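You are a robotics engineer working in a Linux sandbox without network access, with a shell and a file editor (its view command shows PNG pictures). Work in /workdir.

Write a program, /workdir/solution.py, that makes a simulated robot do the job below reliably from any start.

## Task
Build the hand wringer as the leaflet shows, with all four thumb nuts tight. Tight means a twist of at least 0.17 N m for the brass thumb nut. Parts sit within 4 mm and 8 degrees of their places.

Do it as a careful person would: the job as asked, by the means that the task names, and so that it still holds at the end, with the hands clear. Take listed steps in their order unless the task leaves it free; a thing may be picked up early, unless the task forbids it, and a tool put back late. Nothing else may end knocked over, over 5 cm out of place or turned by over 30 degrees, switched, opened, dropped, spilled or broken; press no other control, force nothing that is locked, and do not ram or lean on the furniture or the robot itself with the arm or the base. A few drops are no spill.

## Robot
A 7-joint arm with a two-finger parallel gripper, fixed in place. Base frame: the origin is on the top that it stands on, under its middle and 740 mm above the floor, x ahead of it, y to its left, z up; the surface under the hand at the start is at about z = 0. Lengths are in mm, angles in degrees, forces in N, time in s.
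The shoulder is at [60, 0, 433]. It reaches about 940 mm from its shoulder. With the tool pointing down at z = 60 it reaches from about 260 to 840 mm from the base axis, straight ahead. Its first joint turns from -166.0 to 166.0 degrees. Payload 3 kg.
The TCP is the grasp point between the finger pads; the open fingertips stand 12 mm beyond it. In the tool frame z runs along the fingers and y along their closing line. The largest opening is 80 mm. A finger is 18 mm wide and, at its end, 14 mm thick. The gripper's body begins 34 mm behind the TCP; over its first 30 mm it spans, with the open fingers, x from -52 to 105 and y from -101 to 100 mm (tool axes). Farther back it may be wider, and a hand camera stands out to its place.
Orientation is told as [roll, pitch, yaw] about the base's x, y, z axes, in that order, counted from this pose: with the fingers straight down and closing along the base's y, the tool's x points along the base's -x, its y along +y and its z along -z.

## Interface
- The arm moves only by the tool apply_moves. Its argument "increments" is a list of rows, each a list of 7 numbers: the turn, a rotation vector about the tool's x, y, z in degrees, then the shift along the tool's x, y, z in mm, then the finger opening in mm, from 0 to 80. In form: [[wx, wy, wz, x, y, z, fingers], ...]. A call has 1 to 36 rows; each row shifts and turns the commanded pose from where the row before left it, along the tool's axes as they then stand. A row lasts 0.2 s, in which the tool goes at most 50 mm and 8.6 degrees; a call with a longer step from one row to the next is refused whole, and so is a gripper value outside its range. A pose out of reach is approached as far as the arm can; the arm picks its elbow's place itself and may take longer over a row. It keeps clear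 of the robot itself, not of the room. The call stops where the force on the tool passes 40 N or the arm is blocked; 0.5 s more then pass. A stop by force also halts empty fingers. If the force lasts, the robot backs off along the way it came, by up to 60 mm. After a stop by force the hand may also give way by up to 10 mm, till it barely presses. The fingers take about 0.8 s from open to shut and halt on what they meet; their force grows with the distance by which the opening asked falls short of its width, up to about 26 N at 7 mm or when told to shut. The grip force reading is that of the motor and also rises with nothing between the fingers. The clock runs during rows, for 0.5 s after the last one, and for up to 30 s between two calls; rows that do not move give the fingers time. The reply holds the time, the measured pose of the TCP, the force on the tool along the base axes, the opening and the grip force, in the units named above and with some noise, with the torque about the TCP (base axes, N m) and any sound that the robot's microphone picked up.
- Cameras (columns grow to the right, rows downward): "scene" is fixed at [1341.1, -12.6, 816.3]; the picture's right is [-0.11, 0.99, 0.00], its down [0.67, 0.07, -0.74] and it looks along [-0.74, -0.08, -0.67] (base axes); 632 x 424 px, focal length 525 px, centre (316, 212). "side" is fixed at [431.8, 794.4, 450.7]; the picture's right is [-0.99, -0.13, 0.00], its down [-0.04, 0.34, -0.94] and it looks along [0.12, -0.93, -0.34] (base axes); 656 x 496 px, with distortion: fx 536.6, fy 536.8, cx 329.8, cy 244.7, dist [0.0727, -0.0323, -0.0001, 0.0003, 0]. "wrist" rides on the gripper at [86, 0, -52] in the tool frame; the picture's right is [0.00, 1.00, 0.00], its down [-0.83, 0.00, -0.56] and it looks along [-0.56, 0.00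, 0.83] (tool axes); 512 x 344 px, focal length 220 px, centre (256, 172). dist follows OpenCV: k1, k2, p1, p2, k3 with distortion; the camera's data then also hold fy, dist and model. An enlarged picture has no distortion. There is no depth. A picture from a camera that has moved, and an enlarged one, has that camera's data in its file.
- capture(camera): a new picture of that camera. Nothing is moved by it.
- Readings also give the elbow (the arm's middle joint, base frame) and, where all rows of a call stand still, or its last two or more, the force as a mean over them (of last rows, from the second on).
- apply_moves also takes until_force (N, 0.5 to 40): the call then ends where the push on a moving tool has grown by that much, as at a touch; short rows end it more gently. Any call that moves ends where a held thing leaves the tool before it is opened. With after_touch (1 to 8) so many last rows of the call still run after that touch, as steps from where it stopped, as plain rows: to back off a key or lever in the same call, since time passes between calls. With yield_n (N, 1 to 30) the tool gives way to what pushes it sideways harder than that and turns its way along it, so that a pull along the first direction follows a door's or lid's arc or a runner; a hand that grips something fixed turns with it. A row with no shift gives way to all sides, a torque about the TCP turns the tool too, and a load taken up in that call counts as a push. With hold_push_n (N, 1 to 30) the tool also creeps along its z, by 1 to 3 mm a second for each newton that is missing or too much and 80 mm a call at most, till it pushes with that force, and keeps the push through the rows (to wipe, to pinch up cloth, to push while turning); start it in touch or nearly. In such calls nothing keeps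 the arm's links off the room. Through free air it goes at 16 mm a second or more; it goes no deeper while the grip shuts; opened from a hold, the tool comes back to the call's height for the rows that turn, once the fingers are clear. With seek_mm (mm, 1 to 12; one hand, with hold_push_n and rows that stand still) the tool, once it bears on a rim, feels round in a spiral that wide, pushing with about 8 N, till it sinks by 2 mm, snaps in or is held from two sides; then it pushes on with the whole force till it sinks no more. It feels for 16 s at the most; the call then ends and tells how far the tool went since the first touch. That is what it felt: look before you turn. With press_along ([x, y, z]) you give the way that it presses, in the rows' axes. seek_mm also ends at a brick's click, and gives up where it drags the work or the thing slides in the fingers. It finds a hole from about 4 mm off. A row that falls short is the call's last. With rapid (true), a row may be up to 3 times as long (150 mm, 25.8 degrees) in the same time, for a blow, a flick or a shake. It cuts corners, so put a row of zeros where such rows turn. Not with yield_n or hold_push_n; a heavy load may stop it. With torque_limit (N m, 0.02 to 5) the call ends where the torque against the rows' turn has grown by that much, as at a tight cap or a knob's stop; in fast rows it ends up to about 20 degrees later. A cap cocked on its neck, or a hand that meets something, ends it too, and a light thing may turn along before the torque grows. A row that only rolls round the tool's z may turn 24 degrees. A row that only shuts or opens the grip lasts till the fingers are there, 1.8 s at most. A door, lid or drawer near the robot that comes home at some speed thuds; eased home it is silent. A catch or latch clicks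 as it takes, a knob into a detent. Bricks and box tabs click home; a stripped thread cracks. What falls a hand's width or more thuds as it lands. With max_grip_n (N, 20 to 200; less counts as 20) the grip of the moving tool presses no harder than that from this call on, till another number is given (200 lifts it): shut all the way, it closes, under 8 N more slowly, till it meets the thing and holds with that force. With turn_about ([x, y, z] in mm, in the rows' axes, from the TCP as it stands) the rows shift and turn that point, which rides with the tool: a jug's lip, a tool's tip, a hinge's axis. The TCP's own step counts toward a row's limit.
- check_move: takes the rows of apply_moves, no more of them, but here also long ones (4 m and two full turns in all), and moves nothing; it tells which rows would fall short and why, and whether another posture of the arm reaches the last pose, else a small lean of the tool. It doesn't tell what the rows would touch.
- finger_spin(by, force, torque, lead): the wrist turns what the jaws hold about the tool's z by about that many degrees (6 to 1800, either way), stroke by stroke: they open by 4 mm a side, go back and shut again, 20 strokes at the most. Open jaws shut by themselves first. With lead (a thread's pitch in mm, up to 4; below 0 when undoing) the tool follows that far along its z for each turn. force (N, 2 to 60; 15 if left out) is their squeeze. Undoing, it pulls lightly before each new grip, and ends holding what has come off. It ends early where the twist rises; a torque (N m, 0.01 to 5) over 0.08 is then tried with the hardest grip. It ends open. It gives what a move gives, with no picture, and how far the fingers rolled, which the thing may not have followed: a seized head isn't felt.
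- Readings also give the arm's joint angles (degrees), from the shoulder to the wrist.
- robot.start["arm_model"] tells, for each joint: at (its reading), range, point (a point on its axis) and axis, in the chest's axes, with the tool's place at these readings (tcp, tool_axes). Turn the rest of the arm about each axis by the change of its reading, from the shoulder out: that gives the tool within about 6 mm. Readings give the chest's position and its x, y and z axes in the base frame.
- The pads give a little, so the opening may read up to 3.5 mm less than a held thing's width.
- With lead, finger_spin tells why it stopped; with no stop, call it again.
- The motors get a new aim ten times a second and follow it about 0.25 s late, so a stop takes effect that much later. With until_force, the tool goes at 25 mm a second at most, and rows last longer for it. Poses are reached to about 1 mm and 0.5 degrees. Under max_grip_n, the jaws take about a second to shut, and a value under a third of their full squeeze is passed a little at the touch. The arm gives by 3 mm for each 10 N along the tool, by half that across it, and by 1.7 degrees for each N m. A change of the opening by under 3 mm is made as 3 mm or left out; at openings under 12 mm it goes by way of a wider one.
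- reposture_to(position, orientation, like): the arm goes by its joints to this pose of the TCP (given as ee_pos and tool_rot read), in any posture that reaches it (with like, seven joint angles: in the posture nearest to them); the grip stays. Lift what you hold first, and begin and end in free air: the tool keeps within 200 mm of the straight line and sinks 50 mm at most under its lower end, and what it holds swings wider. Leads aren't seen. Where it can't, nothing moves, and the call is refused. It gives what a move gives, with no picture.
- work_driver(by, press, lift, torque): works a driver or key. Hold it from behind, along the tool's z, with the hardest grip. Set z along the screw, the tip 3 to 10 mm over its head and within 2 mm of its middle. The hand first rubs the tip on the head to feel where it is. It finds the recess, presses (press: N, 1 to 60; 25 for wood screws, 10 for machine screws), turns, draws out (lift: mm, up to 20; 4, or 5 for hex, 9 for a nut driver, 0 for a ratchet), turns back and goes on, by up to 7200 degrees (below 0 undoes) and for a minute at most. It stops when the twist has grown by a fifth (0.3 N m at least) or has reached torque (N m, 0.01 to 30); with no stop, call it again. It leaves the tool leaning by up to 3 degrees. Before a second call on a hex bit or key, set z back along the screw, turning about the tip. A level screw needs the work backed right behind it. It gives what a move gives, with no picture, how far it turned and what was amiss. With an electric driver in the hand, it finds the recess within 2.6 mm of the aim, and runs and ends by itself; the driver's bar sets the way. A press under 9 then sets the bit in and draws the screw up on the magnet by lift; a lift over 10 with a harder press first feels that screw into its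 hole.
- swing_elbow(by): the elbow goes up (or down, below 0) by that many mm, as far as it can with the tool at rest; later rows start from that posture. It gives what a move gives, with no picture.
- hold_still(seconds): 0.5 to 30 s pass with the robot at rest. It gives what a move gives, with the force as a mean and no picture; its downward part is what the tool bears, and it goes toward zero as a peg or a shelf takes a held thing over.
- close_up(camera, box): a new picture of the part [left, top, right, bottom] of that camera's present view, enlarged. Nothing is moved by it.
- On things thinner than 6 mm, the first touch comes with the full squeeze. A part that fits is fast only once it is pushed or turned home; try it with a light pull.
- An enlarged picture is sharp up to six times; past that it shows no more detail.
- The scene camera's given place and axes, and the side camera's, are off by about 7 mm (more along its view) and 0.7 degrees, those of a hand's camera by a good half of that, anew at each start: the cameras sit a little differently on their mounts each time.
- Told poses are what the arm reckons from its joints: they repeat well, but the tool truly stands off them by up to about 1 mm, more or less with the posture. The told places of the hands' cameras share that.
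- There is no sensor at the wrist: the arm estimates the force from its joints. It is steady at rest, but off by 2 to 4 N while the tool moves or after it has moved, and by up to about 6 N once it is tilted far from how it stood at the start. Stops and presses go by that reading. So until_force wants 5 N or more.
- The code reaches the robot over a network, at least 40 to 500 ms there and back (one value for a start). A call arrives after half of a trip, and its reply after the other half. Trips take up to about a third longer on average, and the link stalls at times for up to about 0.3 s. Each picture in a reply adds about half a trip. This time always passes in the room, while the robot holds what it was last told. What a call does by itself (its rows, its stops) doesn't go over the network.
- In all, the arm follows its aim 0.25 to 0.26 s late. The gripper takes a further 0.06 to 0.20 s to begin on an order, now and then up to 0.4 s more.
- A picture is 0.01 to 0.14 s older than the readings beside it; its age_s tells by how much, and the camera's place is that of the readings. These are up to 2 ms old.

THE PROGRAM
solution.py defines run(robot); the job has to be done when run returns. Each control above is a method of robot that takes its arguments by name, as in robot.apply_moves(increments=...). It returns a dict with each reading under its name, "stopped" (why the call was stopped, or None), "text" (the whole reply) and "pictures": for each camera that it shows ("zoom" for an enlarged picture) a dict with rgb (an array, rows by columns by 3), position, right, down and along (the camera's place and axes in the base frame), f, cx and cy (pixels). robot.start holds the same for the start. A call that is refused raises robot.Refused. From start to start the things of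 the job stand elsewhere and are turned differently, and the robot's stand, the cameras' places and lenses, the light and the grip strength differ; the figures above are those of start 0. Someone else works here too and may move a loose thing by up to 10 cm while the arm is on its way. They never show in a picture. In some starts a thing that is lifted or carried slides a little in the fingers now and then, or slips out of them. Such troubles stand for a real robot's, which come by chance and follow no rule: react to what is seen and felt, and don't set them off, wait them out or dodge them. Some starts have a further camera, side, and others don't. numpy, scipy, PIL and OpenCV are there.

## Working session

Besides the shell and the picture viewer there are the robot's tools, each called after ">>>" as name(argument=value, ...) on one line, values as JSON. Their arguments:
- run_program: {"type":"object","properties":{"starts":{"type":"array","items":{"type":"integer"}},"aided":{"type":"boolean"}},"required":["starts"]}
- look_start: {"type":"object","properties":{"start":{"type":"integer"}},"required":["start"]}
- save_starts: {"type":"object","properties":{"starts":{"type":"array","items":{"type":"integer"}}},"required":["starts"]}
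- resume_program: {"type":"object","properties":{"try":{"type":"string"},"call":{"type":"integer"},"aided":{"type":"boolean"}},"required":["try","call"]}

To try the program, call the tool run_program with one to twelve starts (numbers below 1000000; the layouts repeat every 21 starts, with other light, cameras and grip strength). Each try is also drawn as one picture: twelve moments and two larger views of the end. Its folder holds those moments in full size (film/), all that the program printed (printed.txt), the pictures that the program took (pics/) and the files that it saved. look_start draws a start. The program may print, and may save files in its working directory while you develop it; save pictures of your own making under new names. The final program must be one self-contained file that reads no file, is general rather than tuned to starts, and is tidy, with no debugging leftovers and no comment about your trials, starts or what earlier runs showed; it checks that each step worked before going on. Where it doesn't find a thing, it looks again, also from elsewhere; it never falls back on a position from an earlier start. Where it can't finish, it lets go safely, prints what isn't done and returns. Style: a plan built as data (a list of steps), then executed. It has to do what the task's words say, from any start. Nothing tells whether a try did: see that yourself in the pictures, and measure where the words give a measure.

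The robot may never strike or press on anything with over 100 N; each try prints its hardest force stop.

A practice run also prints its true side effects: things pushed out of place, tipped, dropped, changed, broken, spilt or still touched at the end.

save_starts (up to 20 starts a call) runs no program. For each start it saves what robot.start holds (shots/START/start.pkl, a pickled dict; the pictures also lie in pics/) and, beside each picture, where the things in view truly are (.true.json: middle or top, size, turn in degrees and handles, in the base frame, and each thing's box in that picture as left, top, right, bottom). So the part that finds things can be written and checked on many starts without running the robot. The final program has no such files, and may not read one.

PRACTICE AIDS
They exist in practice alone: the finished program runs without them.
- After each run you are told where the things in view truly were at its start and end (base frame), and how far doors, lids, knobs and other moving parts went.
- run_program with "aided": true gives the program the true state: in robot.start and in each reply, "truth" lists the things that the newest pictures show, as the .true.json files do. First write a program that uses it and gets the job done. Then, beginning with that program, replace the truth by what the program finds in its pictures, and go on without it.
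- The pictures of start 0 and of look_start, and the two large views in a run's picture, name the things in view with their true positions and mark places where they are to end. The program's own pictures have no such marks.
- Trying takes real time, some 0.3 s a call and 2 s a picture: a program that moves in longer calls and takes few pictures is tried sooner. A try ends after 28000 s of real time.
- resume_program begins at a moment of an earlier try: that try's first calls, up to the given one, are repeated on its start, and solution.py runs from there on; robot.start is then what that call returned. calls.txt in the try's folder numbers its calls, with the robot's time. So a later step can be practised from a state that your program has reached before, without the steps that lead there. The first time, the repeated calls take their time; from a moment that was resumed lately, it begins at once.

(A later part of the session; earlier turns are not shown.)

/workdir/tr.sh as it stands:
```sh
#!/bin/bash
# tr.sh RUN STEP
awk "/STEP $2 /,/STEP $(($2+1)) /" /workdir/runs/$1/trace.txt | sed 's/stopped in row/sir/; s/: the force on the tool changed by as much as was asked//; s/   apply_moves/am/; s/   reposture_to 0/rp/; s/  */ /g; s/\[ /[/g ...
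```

```bash
cd /workdir; ./tr.sh 072_start138 15 | awk -F'[][]' '$2>=646 && $2<=744' | grep -v "\] rp \| frame " | cut -c1-150 | head -60; ./tr.sh 072_start138 16 | awk -F'[][]' '$2>=753 && $2<=784' | grep -v "\] rp \| frame " | cut -c1-150 | head -40
```

```text
[646] am 1 t1382 [390.7 -270.4 75.1] [13.2 -0.1 -56.2] F [1. 0.1 -0.2] w 37.1 g 43.0 q [-50 32 15 141 58 6 -40] 
[647] am 9 12 t1385 [390.8 -271. 69.6] [13.3 -0.5 -56.2] F [-1.5 2.5 4.2] w 37.1 g 43.0 q [-52 34 16 141 60 4 -42] 
[649] fit 9 feed board pic 4 score 0.87 at [393.37 -269.29 55. ] yaw -56.3 d [-0.15 -0.07 0.15] [-0.11 -0.96 0.07] 0.1s
[649] fit 10 feed board pic 4 score 0.87 at [393.34 -269.28 55.04] yaw -56.3 d [-0.17 -0.08 0.2 ] [-0.19 -1.03 0.07] 0.2s
[649] fit 11 feed board pic 4 score 0.87 at [393.32 -269.28 55.05] yaw -56.3 d [-0.01 -0.02 0.01] [-0.14 -0. -0. ] 0.2s
[649] release feed board [-0.87 1.35 7.1 ]
[650] am 1 t1389 [391.1 -270.7 69.4] [13.3 -0.5 -56.1] F [0.4 0.5 -1.1] w 43.1 g 0.1 q [-52 34 16 141 60 4 -42] 
[651] am 6 15 t1391 [391.4 -270.3 93.9] [13.3 -0.5 -56.1] F [0.4 0.7 -1.5] w 43.1 g 0.1 q [-49 29 13 143 57 7 -38] 
[652] am 8 t1394 [392. -269.7 199.7] [13.3 -0.5 -56. ] F [0.2 -0.9 -2.4] w 43.1 g 0.0 q [-40 8 1 151 38 20 -18] 
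[656] fit 13 feed board pic 6 score 0.94 at [393.3 -269.17 53.8 ] yaw -56.5 d [0.64 -1.62 1.5 ] [-2.28 -2.64 -1.47] 0.2s
[656] inspect feed board [0.94 4.2 3.79]
[660] fit 15 feed board pic 8 score 0.89 at [393.72 -269.58 54.94] yaw -56.2 d [0.89 -1.52 3.03] [2.95 -1.44 -1. ] 0.3s
[660] inspect feed board [0.89 5.37 3.43]
[664] fit 17 feed board pic 10 score 0.95 at [393.03 -269.37 54.72] yaw -56.6 d [0.58 -1.41 2.61] [2.42 -3.9 -1.33] 0.3s
[664] inspect feed board [0.95 4.8 4.78]
[664] SETBACK the feed board doesn't sit in its seat
[665] am 6 15 t1414 [396. -265. 242.6] [0.2 20.1 81.2] F [0.8 0.5 -0.1] w 43.1 g 0.1 q [-38 0 0 153 -47 24 -76] 
[669] fit 19 feed board pic 12 score 0.95 at [393.15 -269.4 54.69] yaw 123.4 d [-0.45 1.49 2.84] [-2.5 3.94 -1.4 ] 0.2s
[669] inspect feed board [0.95 5.03 4.87]
[673] fit 21 feed board pic 14 score 0.90 at [393.63 -269.42 55.01] yaw 123.8 d [-0.9 1.51 3.03] [-3. 1.51 -0.98] 0.2s
[673] inspect feed board [0.9 5.37 3.49]
[677] fit 23 feed board pic 16 score 0.94 at [393.39 -269.03 53.95] yaw 123.5 d [-0.58 1.5 1.47] [2.3 2.58 -1.49] 0.1s
[677] inspect feed board [0.94 4.1 3.76]
[689] examine 24 feed board 3 score 0.88 [393.3 -268.8 58.6] up [0.06 0.03 1. ] 5s
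[689] truth feed board [393.0, -269.0, 58.0] tilt 4
[690] am 1 t1462 [415.6 -287.3 224. ] [0. 19.9 -99.6] F [1.3 0.5 -1.3] w 50.1 g 0.1 q [-42 11 -1 137 24 45 38] 
[693] fit 25 feed board pic 21 score 0.90 at [393.53 -268.87 53.7 ] yaw -56.4 d [-0.19 0.02 0.21] [-0.01 0.05 0.07] 0.2s
[693] fit 26 feed board pic 21 score 0.90 at [393.5 -268.86 53.74] yaw -56.3 d [-0.01 -0.02 0.04] [-0.01 0.04 0.01] 0.2s
[694] am 5 t1470 [367.9 -279.3 133.9] [18.6 -3.5 -56.5] F [-0.5 -0.2 -1. ] w 50.1 g 0.1 q [-42 20 3 147 73 16 -55] 
[695] am 15 10.0 t1473 [389.6 -270.4 66.1] [18.6 -3.5 -56.6] F [-0.6 -0.3 -1.8] w 50.1 g 0.0 q [-43 34 7 137 89 12 -70] 
[696] am 1 t1475 [389.6 -270.4 66.2] [18.6 -3.6 -56.6] F [-0.8 0.2 -1.7] w 37.8 g 43.0 q [-44 34 7 137 90 12 -70] 
[697] am 7 25 t1478 [389.6 -270.3 95.8] [18.6 -3.6 -56.6] F [-0.6 1.2 -1.5] w 37.8 g 42.9 q [-42 28 6 141 83 14 -62] 
[698] am 8 t1480 [390. -270.3 214.4] [18.6 -3.5 -56.5] F [0. -0.4 -1.9] w 37.8 g 42.7 q [-36 5 -2 152 52 22 -31] 
[700] am 15 t1488 [526.8 -467.8 44.5] [0. 0. -144.9] F [1.1 -0.1 -1. ] w 37.7 g 43.8 q [-45 56 0 94 0 30 100] 
[701] am 10 7 t1491 [527.1 -467.5 20. ] [-0.1 0. -144.9] F [-1.1 -0.4 -0.5] w 37.7 g 43.3 q [-45 60 0 91 0 29 100] 
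[702] am 8 7 t1493 [527.5 -467.9 19.7] [0.2 0. -144.9] F [-0.2 0.3 0.4] w 37.7 g 42.9 q [-45 60 0 91 0 29 100] sir 6 
[702] release feed board [-0.47 -0.57 5.26]
[703] am 1 t1495 [526.9 -467.2 19.7] [0.2 0. -144.9] F [0.6 -0.4 -0.3] w 42.7 g 0.1 q [-45 59 0 92 0 29 100] 
[704] am 5 15 t1497 [526.5 -467.1 39.4] [0.2 0. -144.9] F [1. 0.5 -1.7] w 42.7 g 0.1 q [-45 56 0 94 1 30 100] 
[705] am 7 t1499 [526.3 -466.1 138.3] [0.2 0. -144.9] F [-0.2 0.4 -2.9] w 42.7 g 0.1 q [-44 43 -2 100 2 36 99] 
[706] am 1 t1500 [526.4 -466.3 139.2] [0.2 0. -144.9] F [0. 0.1 -2.8] w 49.7 g 0.1 q [-44 43 -2 100 2 36 99] 
[709] fit 27 feed board pic 22 score 0.91 at [527.68 -468.27 0.81] yaw -145.3 d [-0.58 0.84 -0.25] [0. 0.06 -0.21] 0.1s
[709] fit 28 feed board pic 22 score 0.91 at [527.66 -468.28 0.75] yaw -145.3 d [0.02 -0. -0.06] [0. 0.04 0. ] 0.1s
[710] am 5 t1506 [528.3 -467.9 88.6] [0. -0.1 -145.4] F [-0.1 0.4 0.5] w 49.7 g 0.0 q [-43 50 -2 97 2 33 99] 
[711] am 15 10.0 t1510 [527.8 -468.1 16.7] [0.1 0. -145.4] F [0.4 -0.4 -0.9] w 49.7 g 0.0 q [-43 60 -2 91 4 29 98] 
[712] am 1 t1512 [527.7 -468. 16.7] [0.1 -0.1 -145.4] F [0.2 -0.4 -0.9] w 36.8 g 43.0 q [-43 60 -2 91 4 29 98] 
[713] am 7 25 t1514 [527.5 -468.4 46.8] [0.1 -0.1 -145.4] F [0.2 0.7 -1.5] w 36.8 g 42.6 q [-43 56 -2 94 4 30 98] 
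[714] am 12 t1518 [528. -467.6 215.1] [0. -0.1 -145.3] F [1.3 1.9 -2.4] w 36.8 g 42.6 q [-42 35 -4 101 3 44 99] 
[716] am 3 t1523 [391.7 -269.9 180.3] [13.2 0.1 -55.2] F [-1. 0.1 -2.5] w 36.8 g 43.0 q [-39 11 1 150 41 19 -21] 
[717] am 6 t1525 [461. -221.3 180.5] [13.2 0.1 -55.2] F [-0.8 1.3 -2.5] w 36.8 g 42.4 q [-32 14 4 146 39 17 -9] 
[719] fit 29 feed board pic 23 score 0.87 at [463.77 -219.32 164.92] yaw -55.1 d [-0.26 -0.27 -0.25] [-0.16 0.13 0.06] 0.1s
[719] fit 30 feed board pic 23 score 0.88 at [463.79 -219.34 164.8 ] yaw -55.1 d [-0.23 -0.29 -0.36] [-0.29 0.12 0.07] 0.2s
[719] fit 31 feed board pic 23 score 0.88 at [463.75 -219.34 164.81] yaw -55.1 d [-0.03 -0.04 0.01] [-0.16 0. -0.01] 0.1s
[721] am 9 t1531 [391.1 -269.6 176.8] [13.2 0.1 -55.2] F [0.1 0.5 -0.3] w 36.8 g 42.2 q [-39 12 2 150 42 19 -22] 
[722] am 20 10.0 t1536 [391.3 -270.1 80.3] [13.2 0.1 -55.2] F [-1.2 0.4 -1.2] w 36.8 g 42.9 q [-48 31 12 142 58 8 -40] 
[724] fit 33 feed board pic 25 score 0.88 at [393.83 -268.33 65.12] yaw -55.1 d [-0.1 0.11 0.17] [0.01 0.1 0.03] 0.0s
[724] fit 34 feed board pic 25 score 0.88 at [393.8 -268.31 65.18] yaw -55.1 d [-0.14 0.11 0.24] [0.03 0.12 0.03] 0.2s
[724] fit 35 feed board pic 25 score 0.88 at [393.82 -268.32 65.17] yaw -55.0 d [0.02 0.01 -0.01] [-0.03 -0. 0.01] 0.2s
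[725] am 1 t1540 [390.7 -269. 76.3] [13.3 -0.4 -55.3] F [-1.5 0.4 -1.7] w 36.8 g 42.8 q [-50 32 14 141 60 6 -42] 
[726] am 9 12 t1542 [391.6 -269.4 68.6] [13.3 -0.4 -55.3] F [-0.2 0.5 -1.8] w 36.8 g 43.0 q [-50 34 15 140 61 5 -43] 
[754] fit 47 feed board pic 32 score 0.89 at [483.56 -204.76 66.26] yaw -53.6 d [-0.08 -0.12 0.19] [-0.05 -0.02 -0.03] 0.1s
[754] fit 48 feed board pic 32 score 0.89 at [483.55 -204.74 66.32] yaw -53.6 d [-0.11 -0.13 0.25] [-0.09 -0.02 -0.03] 0.1s
[754] fit 49 feed board pic 32 score 0.89 at [483.54 -204.74 66.34] yaw -53.6 d [-0. -0.01 0.01] [-0.03 0. -0.01] 0.2s
[755] am 1 t1595 [488. -203. 75.4] [-13. 0. -53.4] F [1.3 1.8 -1.9] w 37.1 g 42.4 q [-20 34 -5 132 -24 22 52] 
[756] am 8 12 t1597 [487.4 -203.1 69.2] [-13.1 -0.4 -53.6] F [-1.2 1.6 4.3] w 37.1 g 42.5 q [-19 36 -6 132 -24 21 53] 
[757] am 5 t1602 [487.5 -202.8 68. ] [-12.8 0.4 -54.2] F [1.7 -0.3 -2.7] w 37.1 g 42.8 q [-20 36 -5 132 -23 21 52] sir 5: it sank and bears again, or 
[758] am 1 12 t1603 [487.5 -202.8 68. ] [-12.9 0.3 -54.2] F [0.6 0.5 0.1] w 37.1 g 42.6 q [-20 36 -5 132 -23 21 52] 
[760] fit 50 feed board pic 33 score 0.72 at [483.67 -205.16 52.98] yaw -53.6 d [-0.19 -0.07 -0.2 ] [0.01 -1.71 0.44] 0.0s
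[760] fit 51 feed board pic 33 score 0.87 at [484.06 -205.25 53.87] yaw -53.2 d [0.12 -0.02 0.73] [-0.01 -3.02 0.53] 0.2s
[760] fit 52 feed board pic 33 score 0.87 at [484.06 -205.24 53.88] yaw -53.2 d [-0.01 0.01 0.01] [-0.01 -0.01 0.02] 0.2s
[760] SETBACK the feed board doesn't go into its seat
[761] am 6 15 t1608 [487.1 -203. 92.9] [-12.9 0.3 -54.2] F [0.7 0.1 -3.2] w 37.1 g 42.6 q [-20 32 -4 133 -22 24 51] 
[762] am 9 t1611 [486.4 -202.7 215.1] [-12.9 0.3 -54.2] F [0.2 0.1 -2.5] w 37.1 g 43.2 q [-21 13 -2 138 -17 38 45] 
[764] am 6 t1614 [415.4 -252.5 179.4] [-13. 0. -55.1] F [1. 0.8 -1.2] w 37.1 g 42.9 q [-28 13 -6 145 -23 28 42] 
[766] fit 53 feed board pic 34 score 0.87 at [412.28 -255.16 165.03] yaw -54.1 d [-0.47 0.13 0.21] [0.04 0.01 0. ] 0.1s
[766] fit 54 feed board pic 34 score 0.87 at [412.25 -255.07 165.15] yaw -54.1 d [-0.54 0.14 0.34] [0.08 0.01 0. ] 0.2s
[766] fit 55 feed board pic 34 score 0.87 at [412.27 -255.08 165.13] yaw -54.1 d [0.02 0.01 -0.02] [0.01 0. 0.01] 0.1s
[768] am 9 t1620 [485.3 -203.8 176.1] [-12.7 2.8 -55.8] F [0.1 0.3 -1.5] w 37.1 g 43.1 q [-23 19 0 136 -16 36 45] 
[769] am 20 10.0 t1625 [485.4 -203.7 79.5] [-12.6 2.8 -55.8] F [-0.9 0.7 -1.5] w 37.1 g 43.0 q [-21 34 -3 132 -18 25 49] 
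[771] fit 57 feed board pic 36 score 0.86 at [481.85 -205.84 65.37] yaw -54.9 d [-0.16 -0.09 0.2 ] [-0.04 -0.01 -0.05] 0.1s
[771] fit 58 feed board pic 36 score 0.86 at [481.84 -205.8 65.46] yaw -54.9 d [-0.2 -0.09 0.29] [-0.06 -0.02 -0.06] 0.2s
[771] fit 59 feed board pic 36 score 0.86 at [481.83 -205.8 65.48] yaw -54.9 d [-0. -0.01 0.02] [-0.02 -0. -0.01] 0.2s
[772] am 1 t1628 [485.1 -203.6 75.2] [-13.1 2.8 -56.4] F [-1.2 1.8 -2.2] w 37.1 g 42.6 q [-21 35 -4 131 -18 25 49] 
[773] am 9 12 t1631 [485.7 -203.9 66.4] [-13.1 3.2 -56.3] F [0.4 0.7 -1.6] w 37.1 g 42.9 q [-22 36 -2 130 -20 25 50] 
[774] am 1 12 t1632 [485.7 -203.9 66.5] [-13.1 3.2 -56.3] F [0.4 0.7 -1.5] w 37.1 g 43.2 q [-22 36 -2 130 -20 25 50] 
[776] fit 60 feed board pic 37 score 0.87 at [481.88 -205.87 52.29] yaw -55.3 d [-0.23 -0.03 0.22] [-0.02 -0. -0.01] 0.0s
[776] fit 61 feed board pic 37 score 0.87 at [481.88 -205.82 52.4 ] yaw -55.3 d [-0.27 -0.03 0.33] [-0.03 -0.01 -0.01] 0.2s
[776] fit 62 feed board pic 37 score 0.87 at [481.88 -205.82 52.39] yaw -55.4 d [-0. -0. -0.01] [-0.01 0. -0. ] 0.2s
[776] release feed board [0.46 -0.58 4.28]
[777] am 1 t1637 [485.7 -203.9 66.5] [-13.1 3.2 -56.3] F [0.4 0.7 -1. ] w 43.1 g 0.0 q [-22 36 -2 130 -20 25 50] 
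[778] am 5 15 t1638 [485. -203.9 91. ] [-13.4 3.2 -56.7] F [2.1 1.2 -2.1] w 43.1 g 0.2 q [-23 32 -2 132 -19 27 50] 
[779] am 8 t1641 [484.9 -203. 199.6] [-13.6 3.4 -57. ] F [1. 1.8 -2.4] w 43.1 g 0.1 q [-23 16 0 135 -15 40 45] 
[783] fit 64 feed board pic 39 score 0.93 at [482.45 -205.39 50.13] yaw -55.2 d [-0.99 -0.25 -2.16] [-1.12 0.8 0.09] 0.3s
[783] inspect feed board [0.93 0.76 1.38]
[784] am 5 t1649 [481.7 -208.9 280.5] [-0.1 20. -85.9] F [-0.1 0.3 -2.5] w 43.1 g 0.0 q [-31 6 -1 134 20 54 41] 
```

```bash
cd /workdir; export OMP_NUM_THREADS=1 OPENBLAS_NUM_THREADS=1; cp -r src src_bak15; (timeout 560 python3 t3.py plain "range(0,21,2)" > o1.txt 2>&1 &) ; (timeout 560 python3 t3.py plain "range(1,21,2)" > o2.txt 2>&1 &) ; cat src/*.py | awk '{n=length($0); if(n>120)a++; if(n>130)b++; if(n>140)c++} END{print a,b,c,NR}'; python3 -m pyflakes --version; python3 -m black --version; cat src/30_vision.py
```

```text
64 14 1 2394


# ---------------------------------------------------------------- fitting shapes to pictures

def in_sight(points, eye, bodies):
    """Which of the points none of the bodies (shapes and their places) hides from the eye."""
    seen = np.ones(len(points), bool)
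    for shape, place in bodies:
        into = inverse(place)
        local, local_eye = carry(into, points), carry(into, eye)
        near = seen & ((np.maximum(local, local_eye) > shape.corners[0]) & (np.minimum(local, local_eye) < shape.corners[-1])).all(1)
        if near.any():
            seen[near] = ~shape.hides(local[near], local_eye)
    return seen


class View:
    """A picture and its camera; mount is the correction to the camera's told place.

    table holds the table's hues. fill tells for each pixel how much it looks like what is sought, and covers are
    the bodies that may hide that.
    """

    def __init__(self, picture, mount=np.eye(4)):
        self.rgb = np.asarray(picture["rgb"])
        self.f, self.centre = picture["f"], np.array([picture["cx"], picture["cy"]]) - 0.5
        axes = np.array([picture["right"], picture["down"], picture["along"]], float).T
        self.told = pose(picture["position"], Rotation.from_matrix(axes).as_matrix())
        self.camera = self.told @ mount
        self.size = np.array(self.rgb.shape[1::-1])
        self.tone = cv2.GaussianBlur(np.sqrt(self.rgb.astype(np.float32) + 6), (0, 0), 0.8)
        self.grain = 1.5 * np.median(np.linalg.norm(self.tone[:, 2:] - self.tone[:, :-2], axis=2)) / 2 + 0.02
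        self.table, self.fill, self.covers = None, None, []

    def pixels(self, points):
        """Pixels of points given in the camera's frame."""
        return self.centre + self.f * points[..., :2] / np.maximum(points[..., 2:], 1.0)

    def project(self, points):
        return self.pixels(carry(inverse(self.camera), points))

    def on_level(self, pixels, z):
        """Where the rays through these pixels meet the level z."""
        flat_rays = (np.asarray(pixels, float) - self.centre) / self.f
        rays = np.concatenate([flat_rays, np.ones_like(flat_rays[..., :1])], -1) @ self.camera[:3, :3].T
        return self.camera[:3, 3] + rays * (z - self.camera[2, 3]) / np.minimum(rays[..., 2:], -1e-3)

    def inside(self, pixels, margin=0):
        return ((pixels >= margin) & (pixels <= self.size - 1 - margin)).all(-1)

    def hues(self):
        """log(red / green), log(green / blue) and log(green) of each pixel."""
        red, green, blue = cv2.split(np.log(cv2.GaussianBlur(self.rgb.astype(np.float32), (0, 0), 0.7) + 8))
        return cv2.merge([red - green, green - blue, green])

    def gauge(self, table, bodies):
        """Finds how light the table, which has about these hues, is round each pixel; the bodies are left out."""
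        pixels = np.stack(np.meshgrid(*(np.arange(4, n, 8) for n in self.size)), -1)
        hues, free = self.hues[4::8, 4::8], np.ones(self.rgb.shape[:2], bool)
        for shape, place in bodies:
            free &= ~self.silhouette(shape, place, 3)
        free = free[4::8, 4::8] & (np.abs(hues[..., :2] - table[:2]) < 0.08).all(-1)
        nodes, samples = self.on_level(pixels[1::4, 1::4], 0), self.on_level(pixels[free], 0)
        lights = np.r_[hues[free][:, 2], table[2]]
        near = np.linalg.norm(nodes[..., None, :] - samples, axis=-1) < 100
        order = np.argsort(lights)
        sums = np.concatenate([near, np.full((*near.shape[:2], 1), 12)], -1)[..., order].cumsum(-1)
        light = lights[order][(sums < sums[..., -1:] / 2).sum(-1)].astype(np.float32)
        self.table = np.dstack(np.broadcast_arrays(*table[:2], cv2.resize(light, self.size.tolist()))).astype(np.float32)

    def likeness(self, colour):
        """How much each pixel looks like a colour, from 0 to 1; brass may also mirror a lamp."""
        (low, high), hues = np.array(colour, np.float32).T, self.hues - self.table
        like = np.clip(0.5 + (np.minimum(hues - low, high - hues) / np.float32([0.06, 0.06, 0.2])).min(2), 0, 1)
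        if colour is BRASS:
            like[(self.hues[..., 2] > self.hues[..., 2].max() - 0.05) & (hues[..., 2] > 0.35)] = 1
        return like

    def shows(self, points):
        """Which of the points are in the picture and not covered."""
        return self.inside(self.project(points)) & in_sight(points, self.camera[:3, 3], self.covers)

    def at(self, image, points):
        """The values of an image at the pixels of the points."""
        columns, rows = np.clip(np.round(self.project(points)), 0, self.size - 1).astype(int).T
        return image[rows, columns]

    def sample(self, image, pixels):
        pixels = pixels.astype(np.float32)
        return cv2.remap(image, pixels[..., 0], pixels[..., 1], cv2.INTER_LINEAR, borderMode=cv2.BORDER_REPLICATE)

    def cover(self, bodies):
        """Names the bodies (shapes and their places) that may hide what is looked for."""
        self.covers = []
        for shape, place in bodies:
            pixels = self.project(carry(place, shape.corners))
            if (pixels.max(0) > 0).all() and (pixels.min(0) < self.size).all():
                self.covers.append((shape, place))

    def outline(self, shape, to_camera, margin=3):
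        """The edge points of a shape that are in sight, their pixels and the edges' normals there."""
        eye = inverse(to_camera)[:3, 3]
        points, tangents = shape.edges(eye)
        seen = carry(to_camera, points)
        pixels = self.pixels(seen)
        along = self.pixels(carry(to_camera, points + 0.1 * tangents)) - pixels
        length = np.linalg.norm(along, axis=1)
        keep = self.inside(pixels, margin) & (seen[:, 2] > 20) & (length > 0.02 * self.f / np.abs(seen[:, 2]))
        keep[keep] = ~shape.hides(points[keep], eye)
        keep[keep] = in_sight(carry(self.camera, seen[keep]), self.camera[:3, 3], self.covers)
        along = along[keep] / length[keep, None]
        return points[keep], pixels[keep], np.stack([-along[:, 1], along[:, 0]], 1)

    def profiles(self, pixels, normals, reach):
        """How sharply the picture changes across each edge point, from -reach to reach pixels beside it."""
        steps = np.arange(-reach - 1, reach + 2)[None, :, None]
        along = np.stack([normals[:, 1], -normals[:, 0]], 1)
        strip = sum(self.sample(self.tone, (pixels + k * along)[:, None] + steps * normals[:, None]) for k in (-1.5, 0, 1.5))
        return np.linalg.norm(strip[:, 2:] - strip[:, :-2], axis=2) / (6 * self.grain)

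    def outward(self, shape, to_camera, points, pixels, normals):
        """For the edge points on a shape's silhouette, which way of the normal leads off it (1 or -1); else 0."""
        back, aside = inverse(to_camera), 0.9 * normals / carry(to_camera, points)[:, 2:]
        rays = np.vstack([(pixels - self.centre) / self.f + side * aside for side in SIDES])
        hit = shape.hides(carry(back, 2000 * np.c_[rays, np.ones(len(rays))]), back[:3, 3], 0).reshape(2, -1)
        return hit[0].astype(int) - hit[1]

    def ridges(self, pixels, normals, outward, reach):
        """The candidates for an edge beside each point: their offsets and their weights, from 0 to 1.

        A silhouette edge counts little where the sought colour lies outside it.
        """
        g = self.profiles(pixels, normals, reach + 3)
        left, middle, right = g[:, 2:-4], g[:, 3:-3], g[:, 4:-2]
        peak = (middle >= left) & (middle > right)
        offsets = np.arange(-reach, reach + 1) + peak * 0.5 * (right - left) / np.maximum(2 * middle - left - right, 1e-6)
        height = np.maximum(middle - 0.7 * np.minimum(g[:, :-6], g[:, 6:]), 0) ** 2
        fill = self.sample(self.fill, pixels[:, None] + np.arange(-reach - 3, reach + 4)[None, :, None] * normals[:, None])
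        wrong = np.maximum(outward[:, None] * (fill[:, 6:] - fill[:, :-6]), 0)
        return offsets, peak * height / (height + 4.0) * (1 - 0.95 * wrong)

    def edge_maps(self, scale):
        """For each of eight directions, how much like an edge across it the picture is, shrunk by scale."""
        tone = cv2.resize(self.tone, None, fx=1 / scale, fy=1 / scale, interpolation=cv2.INTER_AREA)
        gx, gy = (cv2.Sobel(tone, cv2.CV_32F, *order, scale=1 / 8) for order in ((1, 0), (0, 1)))
        slopes = np.array([np.linalg.norm(gx * np.cos(a) + gy * np.sin(a), axis=2) for a in np.arange(8) * np.pi / 8])
        square = np.maximum(slopes - 1.5 * np.roll(slopes, 4, 0), 0) ** 2
        maps = (square / (square + max(0.25, 2 * self.grain / scale) ** 2)).astype(np.float32)
        return np.pad([cv2.GaussianBlur(m, (0, 0), 0.7) for m in maps], ((0, 0), (1, 1), (1, 1)))

    def silhouette(self, shape, place, margin=0):
        """Which pixels the hull of a shape takes up, widened by margin pixels."""
        mask = np.zeros(self.rgb.shape[:2], np.uint8)
        outline = cv2.convexHull(np.clip(self.project(carry(place, shape.hull)), -5000, 5000).astype(np.int32))
        cv2.fillPoly(mask, [outline], 1)
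        cv2.polylines(mask, [outline], True, 1, 2 * margin + 1)
        return mask > 0


def grid(spans, step):
    """All shifts up to the spans, step apart."""
    return np.stack(np.meshgrid(*(step * np.arange(-int(s / step), int(s / step) + 1) for s in spans)), -1).reshape(-1, len(spans))


def rater(shape, view, near, shifts, step):
    """A function that tells how well the shape fits a view's edges and colour at a place, moved by each of the shifts."""
    into = inverse(view.camera)
    blur = 0.6 * step * view.f / carry(into, near)[2]
    scale = max(1.0, blur)
    maps = view.edge_maps(scale)
    limit = np.array(maps.shape[:0:-1]) - 1
    moves = (shifts @ into[:3, :3].T).astype(np.float32)[:, None]

    def rate(place):
        outline = view.outline(shape, into @ place, margin=-len(view.rgb) / 2)
        count = len(outline[0])
        if count < 8:
            return np.zeros(len(shifts))
        points, pixels, normals = (part[np.linspace(0, count - 1, min(count, 140)).astype(int)] for part in outline)
        outward = view.outward(shape, into @ place, points, pixels, normals)
        bins = np.round(np.arctan2(normals[:, 1], normals[:, 0]) * 8 / np.pi).astype(int) % 8
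        pixels, core = (view.pixels(carry(into @ place, p).astype(np.float32) + moves) for p in (points, shape.core[:60]))
        cells = np.clip((pixels + 0.5) / scale + 1, 0, limit).astype(int)
        off = outward[:, None] * normals * (1 + blur)
        rim = (view.sample(view.fill, pixels - off) - view.sample(view.fill, pixels + off)).sum(1) / (np.abs(outward).sum() + 5)
        return maps[bins, cells[..., 1], cells[..., 0]].mean(1) + (view.sample(view.fill, core).mean(1) + rim) / 2

    return rate


def search(shape, views, places, shifts, step, keep):
    """The places, each moved by any of the shifts (step mm apart), at which the shape best fits the views."""
    raters, found, best = [rater(shape, view, places[0][:3, 3], shifts, step) for view in views], [], []
    for place in places:
        scores = sum(rate(place) for rate in raters)
        found += [(scores[k], shifted(place, shifts[k])) for k in np.argsort(scores)[-12:]]
    for _, place in sorted(found, key=lambda pair: -pair[0]):
        if len(best) < keep and all(np.abs(carry(place - other, shape.corners)).max() > 1.6 * step for other in best):
            best.append(place)
    return best


def adjust(shape, views, to_camera, sigma, reach, start=0.0):
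    """Finds the parameters x, near 0 as sigma tells, with which the shape lies on the edges in the views.

    to_camera(x, k) gives the shape's pose in the camera of view k; at x = start it is up to reach mm off.
    Returns x and the share of the shape's edges that were found.
    """
    sigma = np.asarray(sigma, float)
    x = np.zeros(len(sigma)) + start
    found = count = 0
    for blur in np.r_[reach / 2 * 0.65 ** np.arange(7), 0, 0]:
        normal, pull = np.diag(1 / sigma ** 2), -x / sigma ** 2
        found = count = 0
        for k, view in enumerate(views):
            into = to_camera(x, k)
            points, pixels, normals = view.outline(shape, into)
            if len(points) < 4:
                continue
            width = np.clip(blur * view.f / carry(into, points)[:, 2], 0.9, 12)
            outward = view.outward(shape, into, points, pixels, normals)
            offsets, weights = view.ridges(pixels, normals, outward, int(2.5 * width.max()) + 1)
            found += (weights * (np.abs(offsets) < 1.5)).max(1).sum()
            count += len(points)
            weights = weights * np.exp(-0.5 * (offsets / width[:, None]) ** 2)
            total = weights.sum(1)
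            miss = (weights * offsets).sum(1) / (total + 1e-6)
            trust = total / (total + 0.3) / (1.0 + width) ** 2
            J = np.stack([((view.pixels(carry(to_camera(x + step, k), points)) - pixels) * normals).sum(1) * 100
                          for step in 0.01 * np.eye(len(x))], 1)
            normal += J.T @ (J * trust[:, None])
            pull += J.T @ (miss * trust)
        x += np.linalg.solve(normal, pull)
    return x, found / (count + 10)
python3.13: No module named pyflakes
python3.13: No module named black
```

```bash
cd /workdir; grep -nH '.\{121,\}' src/*.py | sed 's/^src\///'
```

```text
20_parts.py:79:    for r, z in ((radius, hub + chamfer), (radius, height - chamfer), (radius - chamfer, hub), (radius - chamfer, height),
20_parts.py:147:        for xs, half, zs in (((-19, 19), 101, (-48, -34)), ((-25, 25), 103, (-115, -48)), ((-30, 30), 103, (-140, -115)),
20_parts.py:195:    """A part looks the same after a turn by period about its z and by flip about its x (0 if round); it lies at the height rest."""
20_parts.py:225:TRAY = Kind("drip tray", tray_shape(), PALE, 180, grips(56, ALONG, 4.5, (20, 30, 10, 42), (0, 10, 27, -15, -28, -45, -65)))
20_parts.py:234:TOP_ROLLER = Kind("top roller", roller_shape(False), BLUE, 180, grips(36, ALONG, -10, (25, 18, 12), (13, 26, -8, -22), LEANS), 0, 40)
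20_parts.py:237:            grips(18, ACROSS, 2.5) + grips(18, ACROSS, 2.5, shifts=(24, -24), cost=60) + grips(72, ALONG, 2.5, cost=60), 180)
20_parts.py:242:HAULS = grips(36, ALONG, -10, (0, 20, -13, 26, 35), (0, 25, -25, 48, -48, 89, -89), (0, 7, -7, 14, -14))  # on the top roller, to draw the rack
20_parts.py:279:        found += grips(38, ALONG, 6.5 - 19 * np.sin(np.radians(roll)), (0, 15, -15, 30), (0, 20, -20), (roll, -roll), cost=60)
20_parts.py:290:                    touch = min((shape.distance(carry(grip.tool, PAD + a * (width / 2 - 0.6) * Y)) < 0).sum() for a in SIDES)
20_parts.py:295:                        grip.lay, grip.left, grip.cost = spin_of(tipped), turns_left(tipped), grip.cost - abs(grip.pitch) + lean
20_parts.py:319:    """A thing in the jaws, its pose in the tool's frame, where it lay, and through how many setbacks it is still held."""
30_vision.py:11:        near = seen & ((np.maximum(local, local_eye) > shape.corners[0]) & (np.minimum(local, local_eye) < shape.corners[-1])).all(1)
30_vision.py:70:        self.table = np.dstack(np.broadcast_arrays(*table[:2], cv2.resize(light, self.size.tolist()))).astype(np.float32)
30_vision.py:119:        strip = sum(self.sample(self.tone, (pixels + k * along)[:, None] + steps * normals[:, None]) for k in (-1.5, 0, 1.5))
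30_vision.py:137:        offsets = np.arange(-reach, reach + 1) + peak * 0.5 * (right - left) / np.maximum(2 * middle - left - right, 1e-6)
30_vision.py:139:        fill = self.sample(self.fill, pixels[:, None] + np.arange(-reach - 3, reach + 4)[None, :, None] * normals[:, None])
30_vision.py:163:    return np.stack(np.meshgrid(*(step * np.arange(-int(s / step), int(s / step) + 1) for s in spans)), -1).reshape(-1, len(spans))
30_vision.py:167:    """A function that tells how well the shape fits a view's edges and colour at a place, moved by each of the shifts."""
30_vision.py:183:        pixels, core = (view.pixels(carry(into @ place, p).astype(np.float32) + moves) for p in (points, shape.core[:60]))
30_vision.py:186:        rim = (view.sample(view.fill, pixels - off) - view.sample(view.fill, pixels + off)).sum(1) / (np.abs(outward).sum() + 5)
40_arm.py:25:        self.tool = pose(reply["ee_pos"], Rotation.from_euler("xyz", reply["tool_rot"], degrees=True).as_matrix() @ DOWN)
40_arm.py:42:        """Joint angles near the given ones that reach the goal with the elbow upright, or None; a straight wrist may lean a little."""
40_arm.py:108:        """Moves to a posture by the joints, or where that is refused by short slides; returns why it was stopped, if it was."""
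40_arm.py:131:        """Rolls the tool about its z, for each stroke by so many degrees with the jaws at its opening, or on their way to it."""
40_arm.py:186:            places = [thing.place @ flat(0, side * ROLLER_PITCH / 2, -thing.kind.rest, yaw) for side in SIDES for yaw in ALONG]
40_arm.py:217:            if thing.kind.colour is kind.colour or thing.kind in (STAND, LEAFLET) or (thing.kind, kind) == (CRANK_ROLLER, BOARD):
40_arm.py:235:        """How far the elbow and the forearm keep from the table, the stand, the frame, the leaflet and the wall behind it."""
40_arm.py:251:        """Postures on a way of straight lines from this one up to the height, or None; room tells a posture's clearance."""
50_eyes.py:58:    return fit_along(kind, view, best_fit(kind.shape, view, guesses, grid((spread, spread, 0), step), step, sigma, pivot), sigma, pivot)
50_eyes.py:62:    """Where the room is that a kind's colour takes up near a point in all the views, and its longest direction; or None."""
50_eyes.py:88:        return max(((score - doubt(place), place) for score, place in fits(shape, views, guesses, shifts, step, sigma, pivot, 14)),
50_eyes.py:144:    view.fill = cv2.blur(((paper > table + 0.2) & (paper - cv2.erode(light, window) > 0.25)).astype(np.float32), window.shape)
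50_eyes.py:191:        return self.expect(thing, self.picture(carry(thing.place, corners + margin * np.sign(corners - corners.mean(0)))))
50_eyes.py:203:        """Postures that show the points from this distance, the best first; with a load, the camera may look past it."""
50_eyes.py:206:        for pitch, turn, aside in itertools.product((20, 0, 35, -15), range(0, 360, 30), (0, 0.6, -0.6) if load else (0,)):
50_eyes.py:212:            if joints is None or not self.arm.at_ease(joints) or self.scene.clearance(joints, self.arm.width, load) < 22:
50_eyes.py:230:            return np.concatenate([x / sigma] + [0.3 * (views[k].pixels(carry(to_camera(x, k), points)) - pixels).ravel()
50_eyes.py:233:        frame, sigma, sightings = self.scene.frame.place, np.array([5, 5, 5, 0.6, 0.6, 0.6, 10, 10, 0.1, 0.02, 0.02, 3]), []
50_eyes.py:248:        """Looks for a thing near its place; returns the score and the place, with the height and the tilt as they were."""
50_eyes.py:261:        fits = [(*self.locate(Thing(kind, flat(x, y, kind.rest)), max(8, 0.2 * kind.size, span - 0.4 * kind.size), 180, view), kind)
50_eyes.py:284:                if ragged or not (7 < width < 100 and 0.25 * size < length < 1.3 * size + 50) or view.shows(points).mean() < 0.6:
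50_eyes.py:335:        view = self.expect(frame, self.picture(carry(frame.place, skin[np.abs(skin[:, 0] - x) < span] * (1.05, 1.05, 1))))
50_eyes.py:336:        return best_fit(FRAME.shape, view, [levelled(frame.place, 0)], grid((spread, spread, 0), 1), 1, (2, 2, 1, 0.1, 0.1, 0.3))
50_eyes.py:339:        """Fits a part that is in its seat or a little over it; returns the score and how far it is off, in mm and degrees.
60_plan.py:58:    """How a thing is slid under the finger tips: the tool's pose on it, the opening, the shift and the posture above it."""
60_plan.py:183:        shape, loose, into = step.kind.shape, self.scene.loose(step.kind), inverse(self.over_seat(step, 0, step.release))
60_plan.py:244:                return next((t for t in others if Scene(self.arm, riders).gap(t.kind.shape, t.place, table=False) < 6), None)
60_plan.py:250:            for other in sorted(others, key=lambda t: scene.gap(part.kind.shape, part.place, set(scene.things) - {t}, False))[:5]:
60_plan.py:256:        """Poses and openings in which the shut finger tips or one open finger's bear on a thing's top, the best first."""
60_plan.py:260:        for share, pitch, side, yaw in itertools.product((0, 0.4, -0.4, 0.8, -0.8), (0, 20, -20, 40), (0, *SIDES), ROUND):
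60_plan.py:301:        """The tool's poses that stand the far end of an upturned tray on the frame's base and lay the tray over; or None."""
60_plan.py:343:            places[:0] = [(board.place @ flat(0, 0, 10, yaw), board) for yaw in yaws for board in self.scene.loose(BOARD)]
60_plan.py:355:                if down and down.cost < grip.cost + 55 - room and any(other.cost < least + 48 - room for other in again):
70_job.py:151:            crossed = [t for t in scene.things if t.kind is not RACK and kind.shape.gap(t.kind.shape, inverse(place) @ t.place, 0) < -3]
70_job.py:163:        """Looks again at the unchecked parts in a view that lie near the place of trouble or don't show their colour."""
70_job.py:170:            if np.linalg.norm(core - self.trouble, axis=1).min() < 60 or view.at(view.likeness(thing.kind.colour), core).mean() < 0.5:
70_job.py:186:        """Looks over the bench, from the place of trouble outward, till all parts are known or it has been everywhere."""
70_job.py:193:        points = points[in_sight(points, np.array([600, 0, 5000]), eyes.bodies()[1:]) if first else scene.distance(points) > 2]
70_job.py:364:            if not (thing and self.lay_aside(thing)) and not any(self.nudge(part) for part in planner.parts(step) if not part.racked):
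70_job.py:397:            return self.planner.over_seat(step, put.turn, height) @ unrolled(step.kind, load.grip) @ inverse(load.in_hand)
70_job.py:407:            if joints is None or self.planner.beside(without=[load.thing]).scene.clearance(joints, load.grip.width) < -0.5:
70_job.py:415:                          key=lambda tool: self.eyes.share_seen(carry(frame.place, FRAME.shape.skin[::5]), tool, [frame], load)))
70_job.py:455:        if step.kind in self.missing() and self.trouble is not None and np.linalg.norm((self.trouble - thing.place[:3, 3])[:2]) < 60:
70_job.py:487:        put = min(self.planner.puts(step, grip, [nut]), default=None, key=lambda put: put.cost + 0.1 * abs(put.joints[6] - arm.mid_roll))
```

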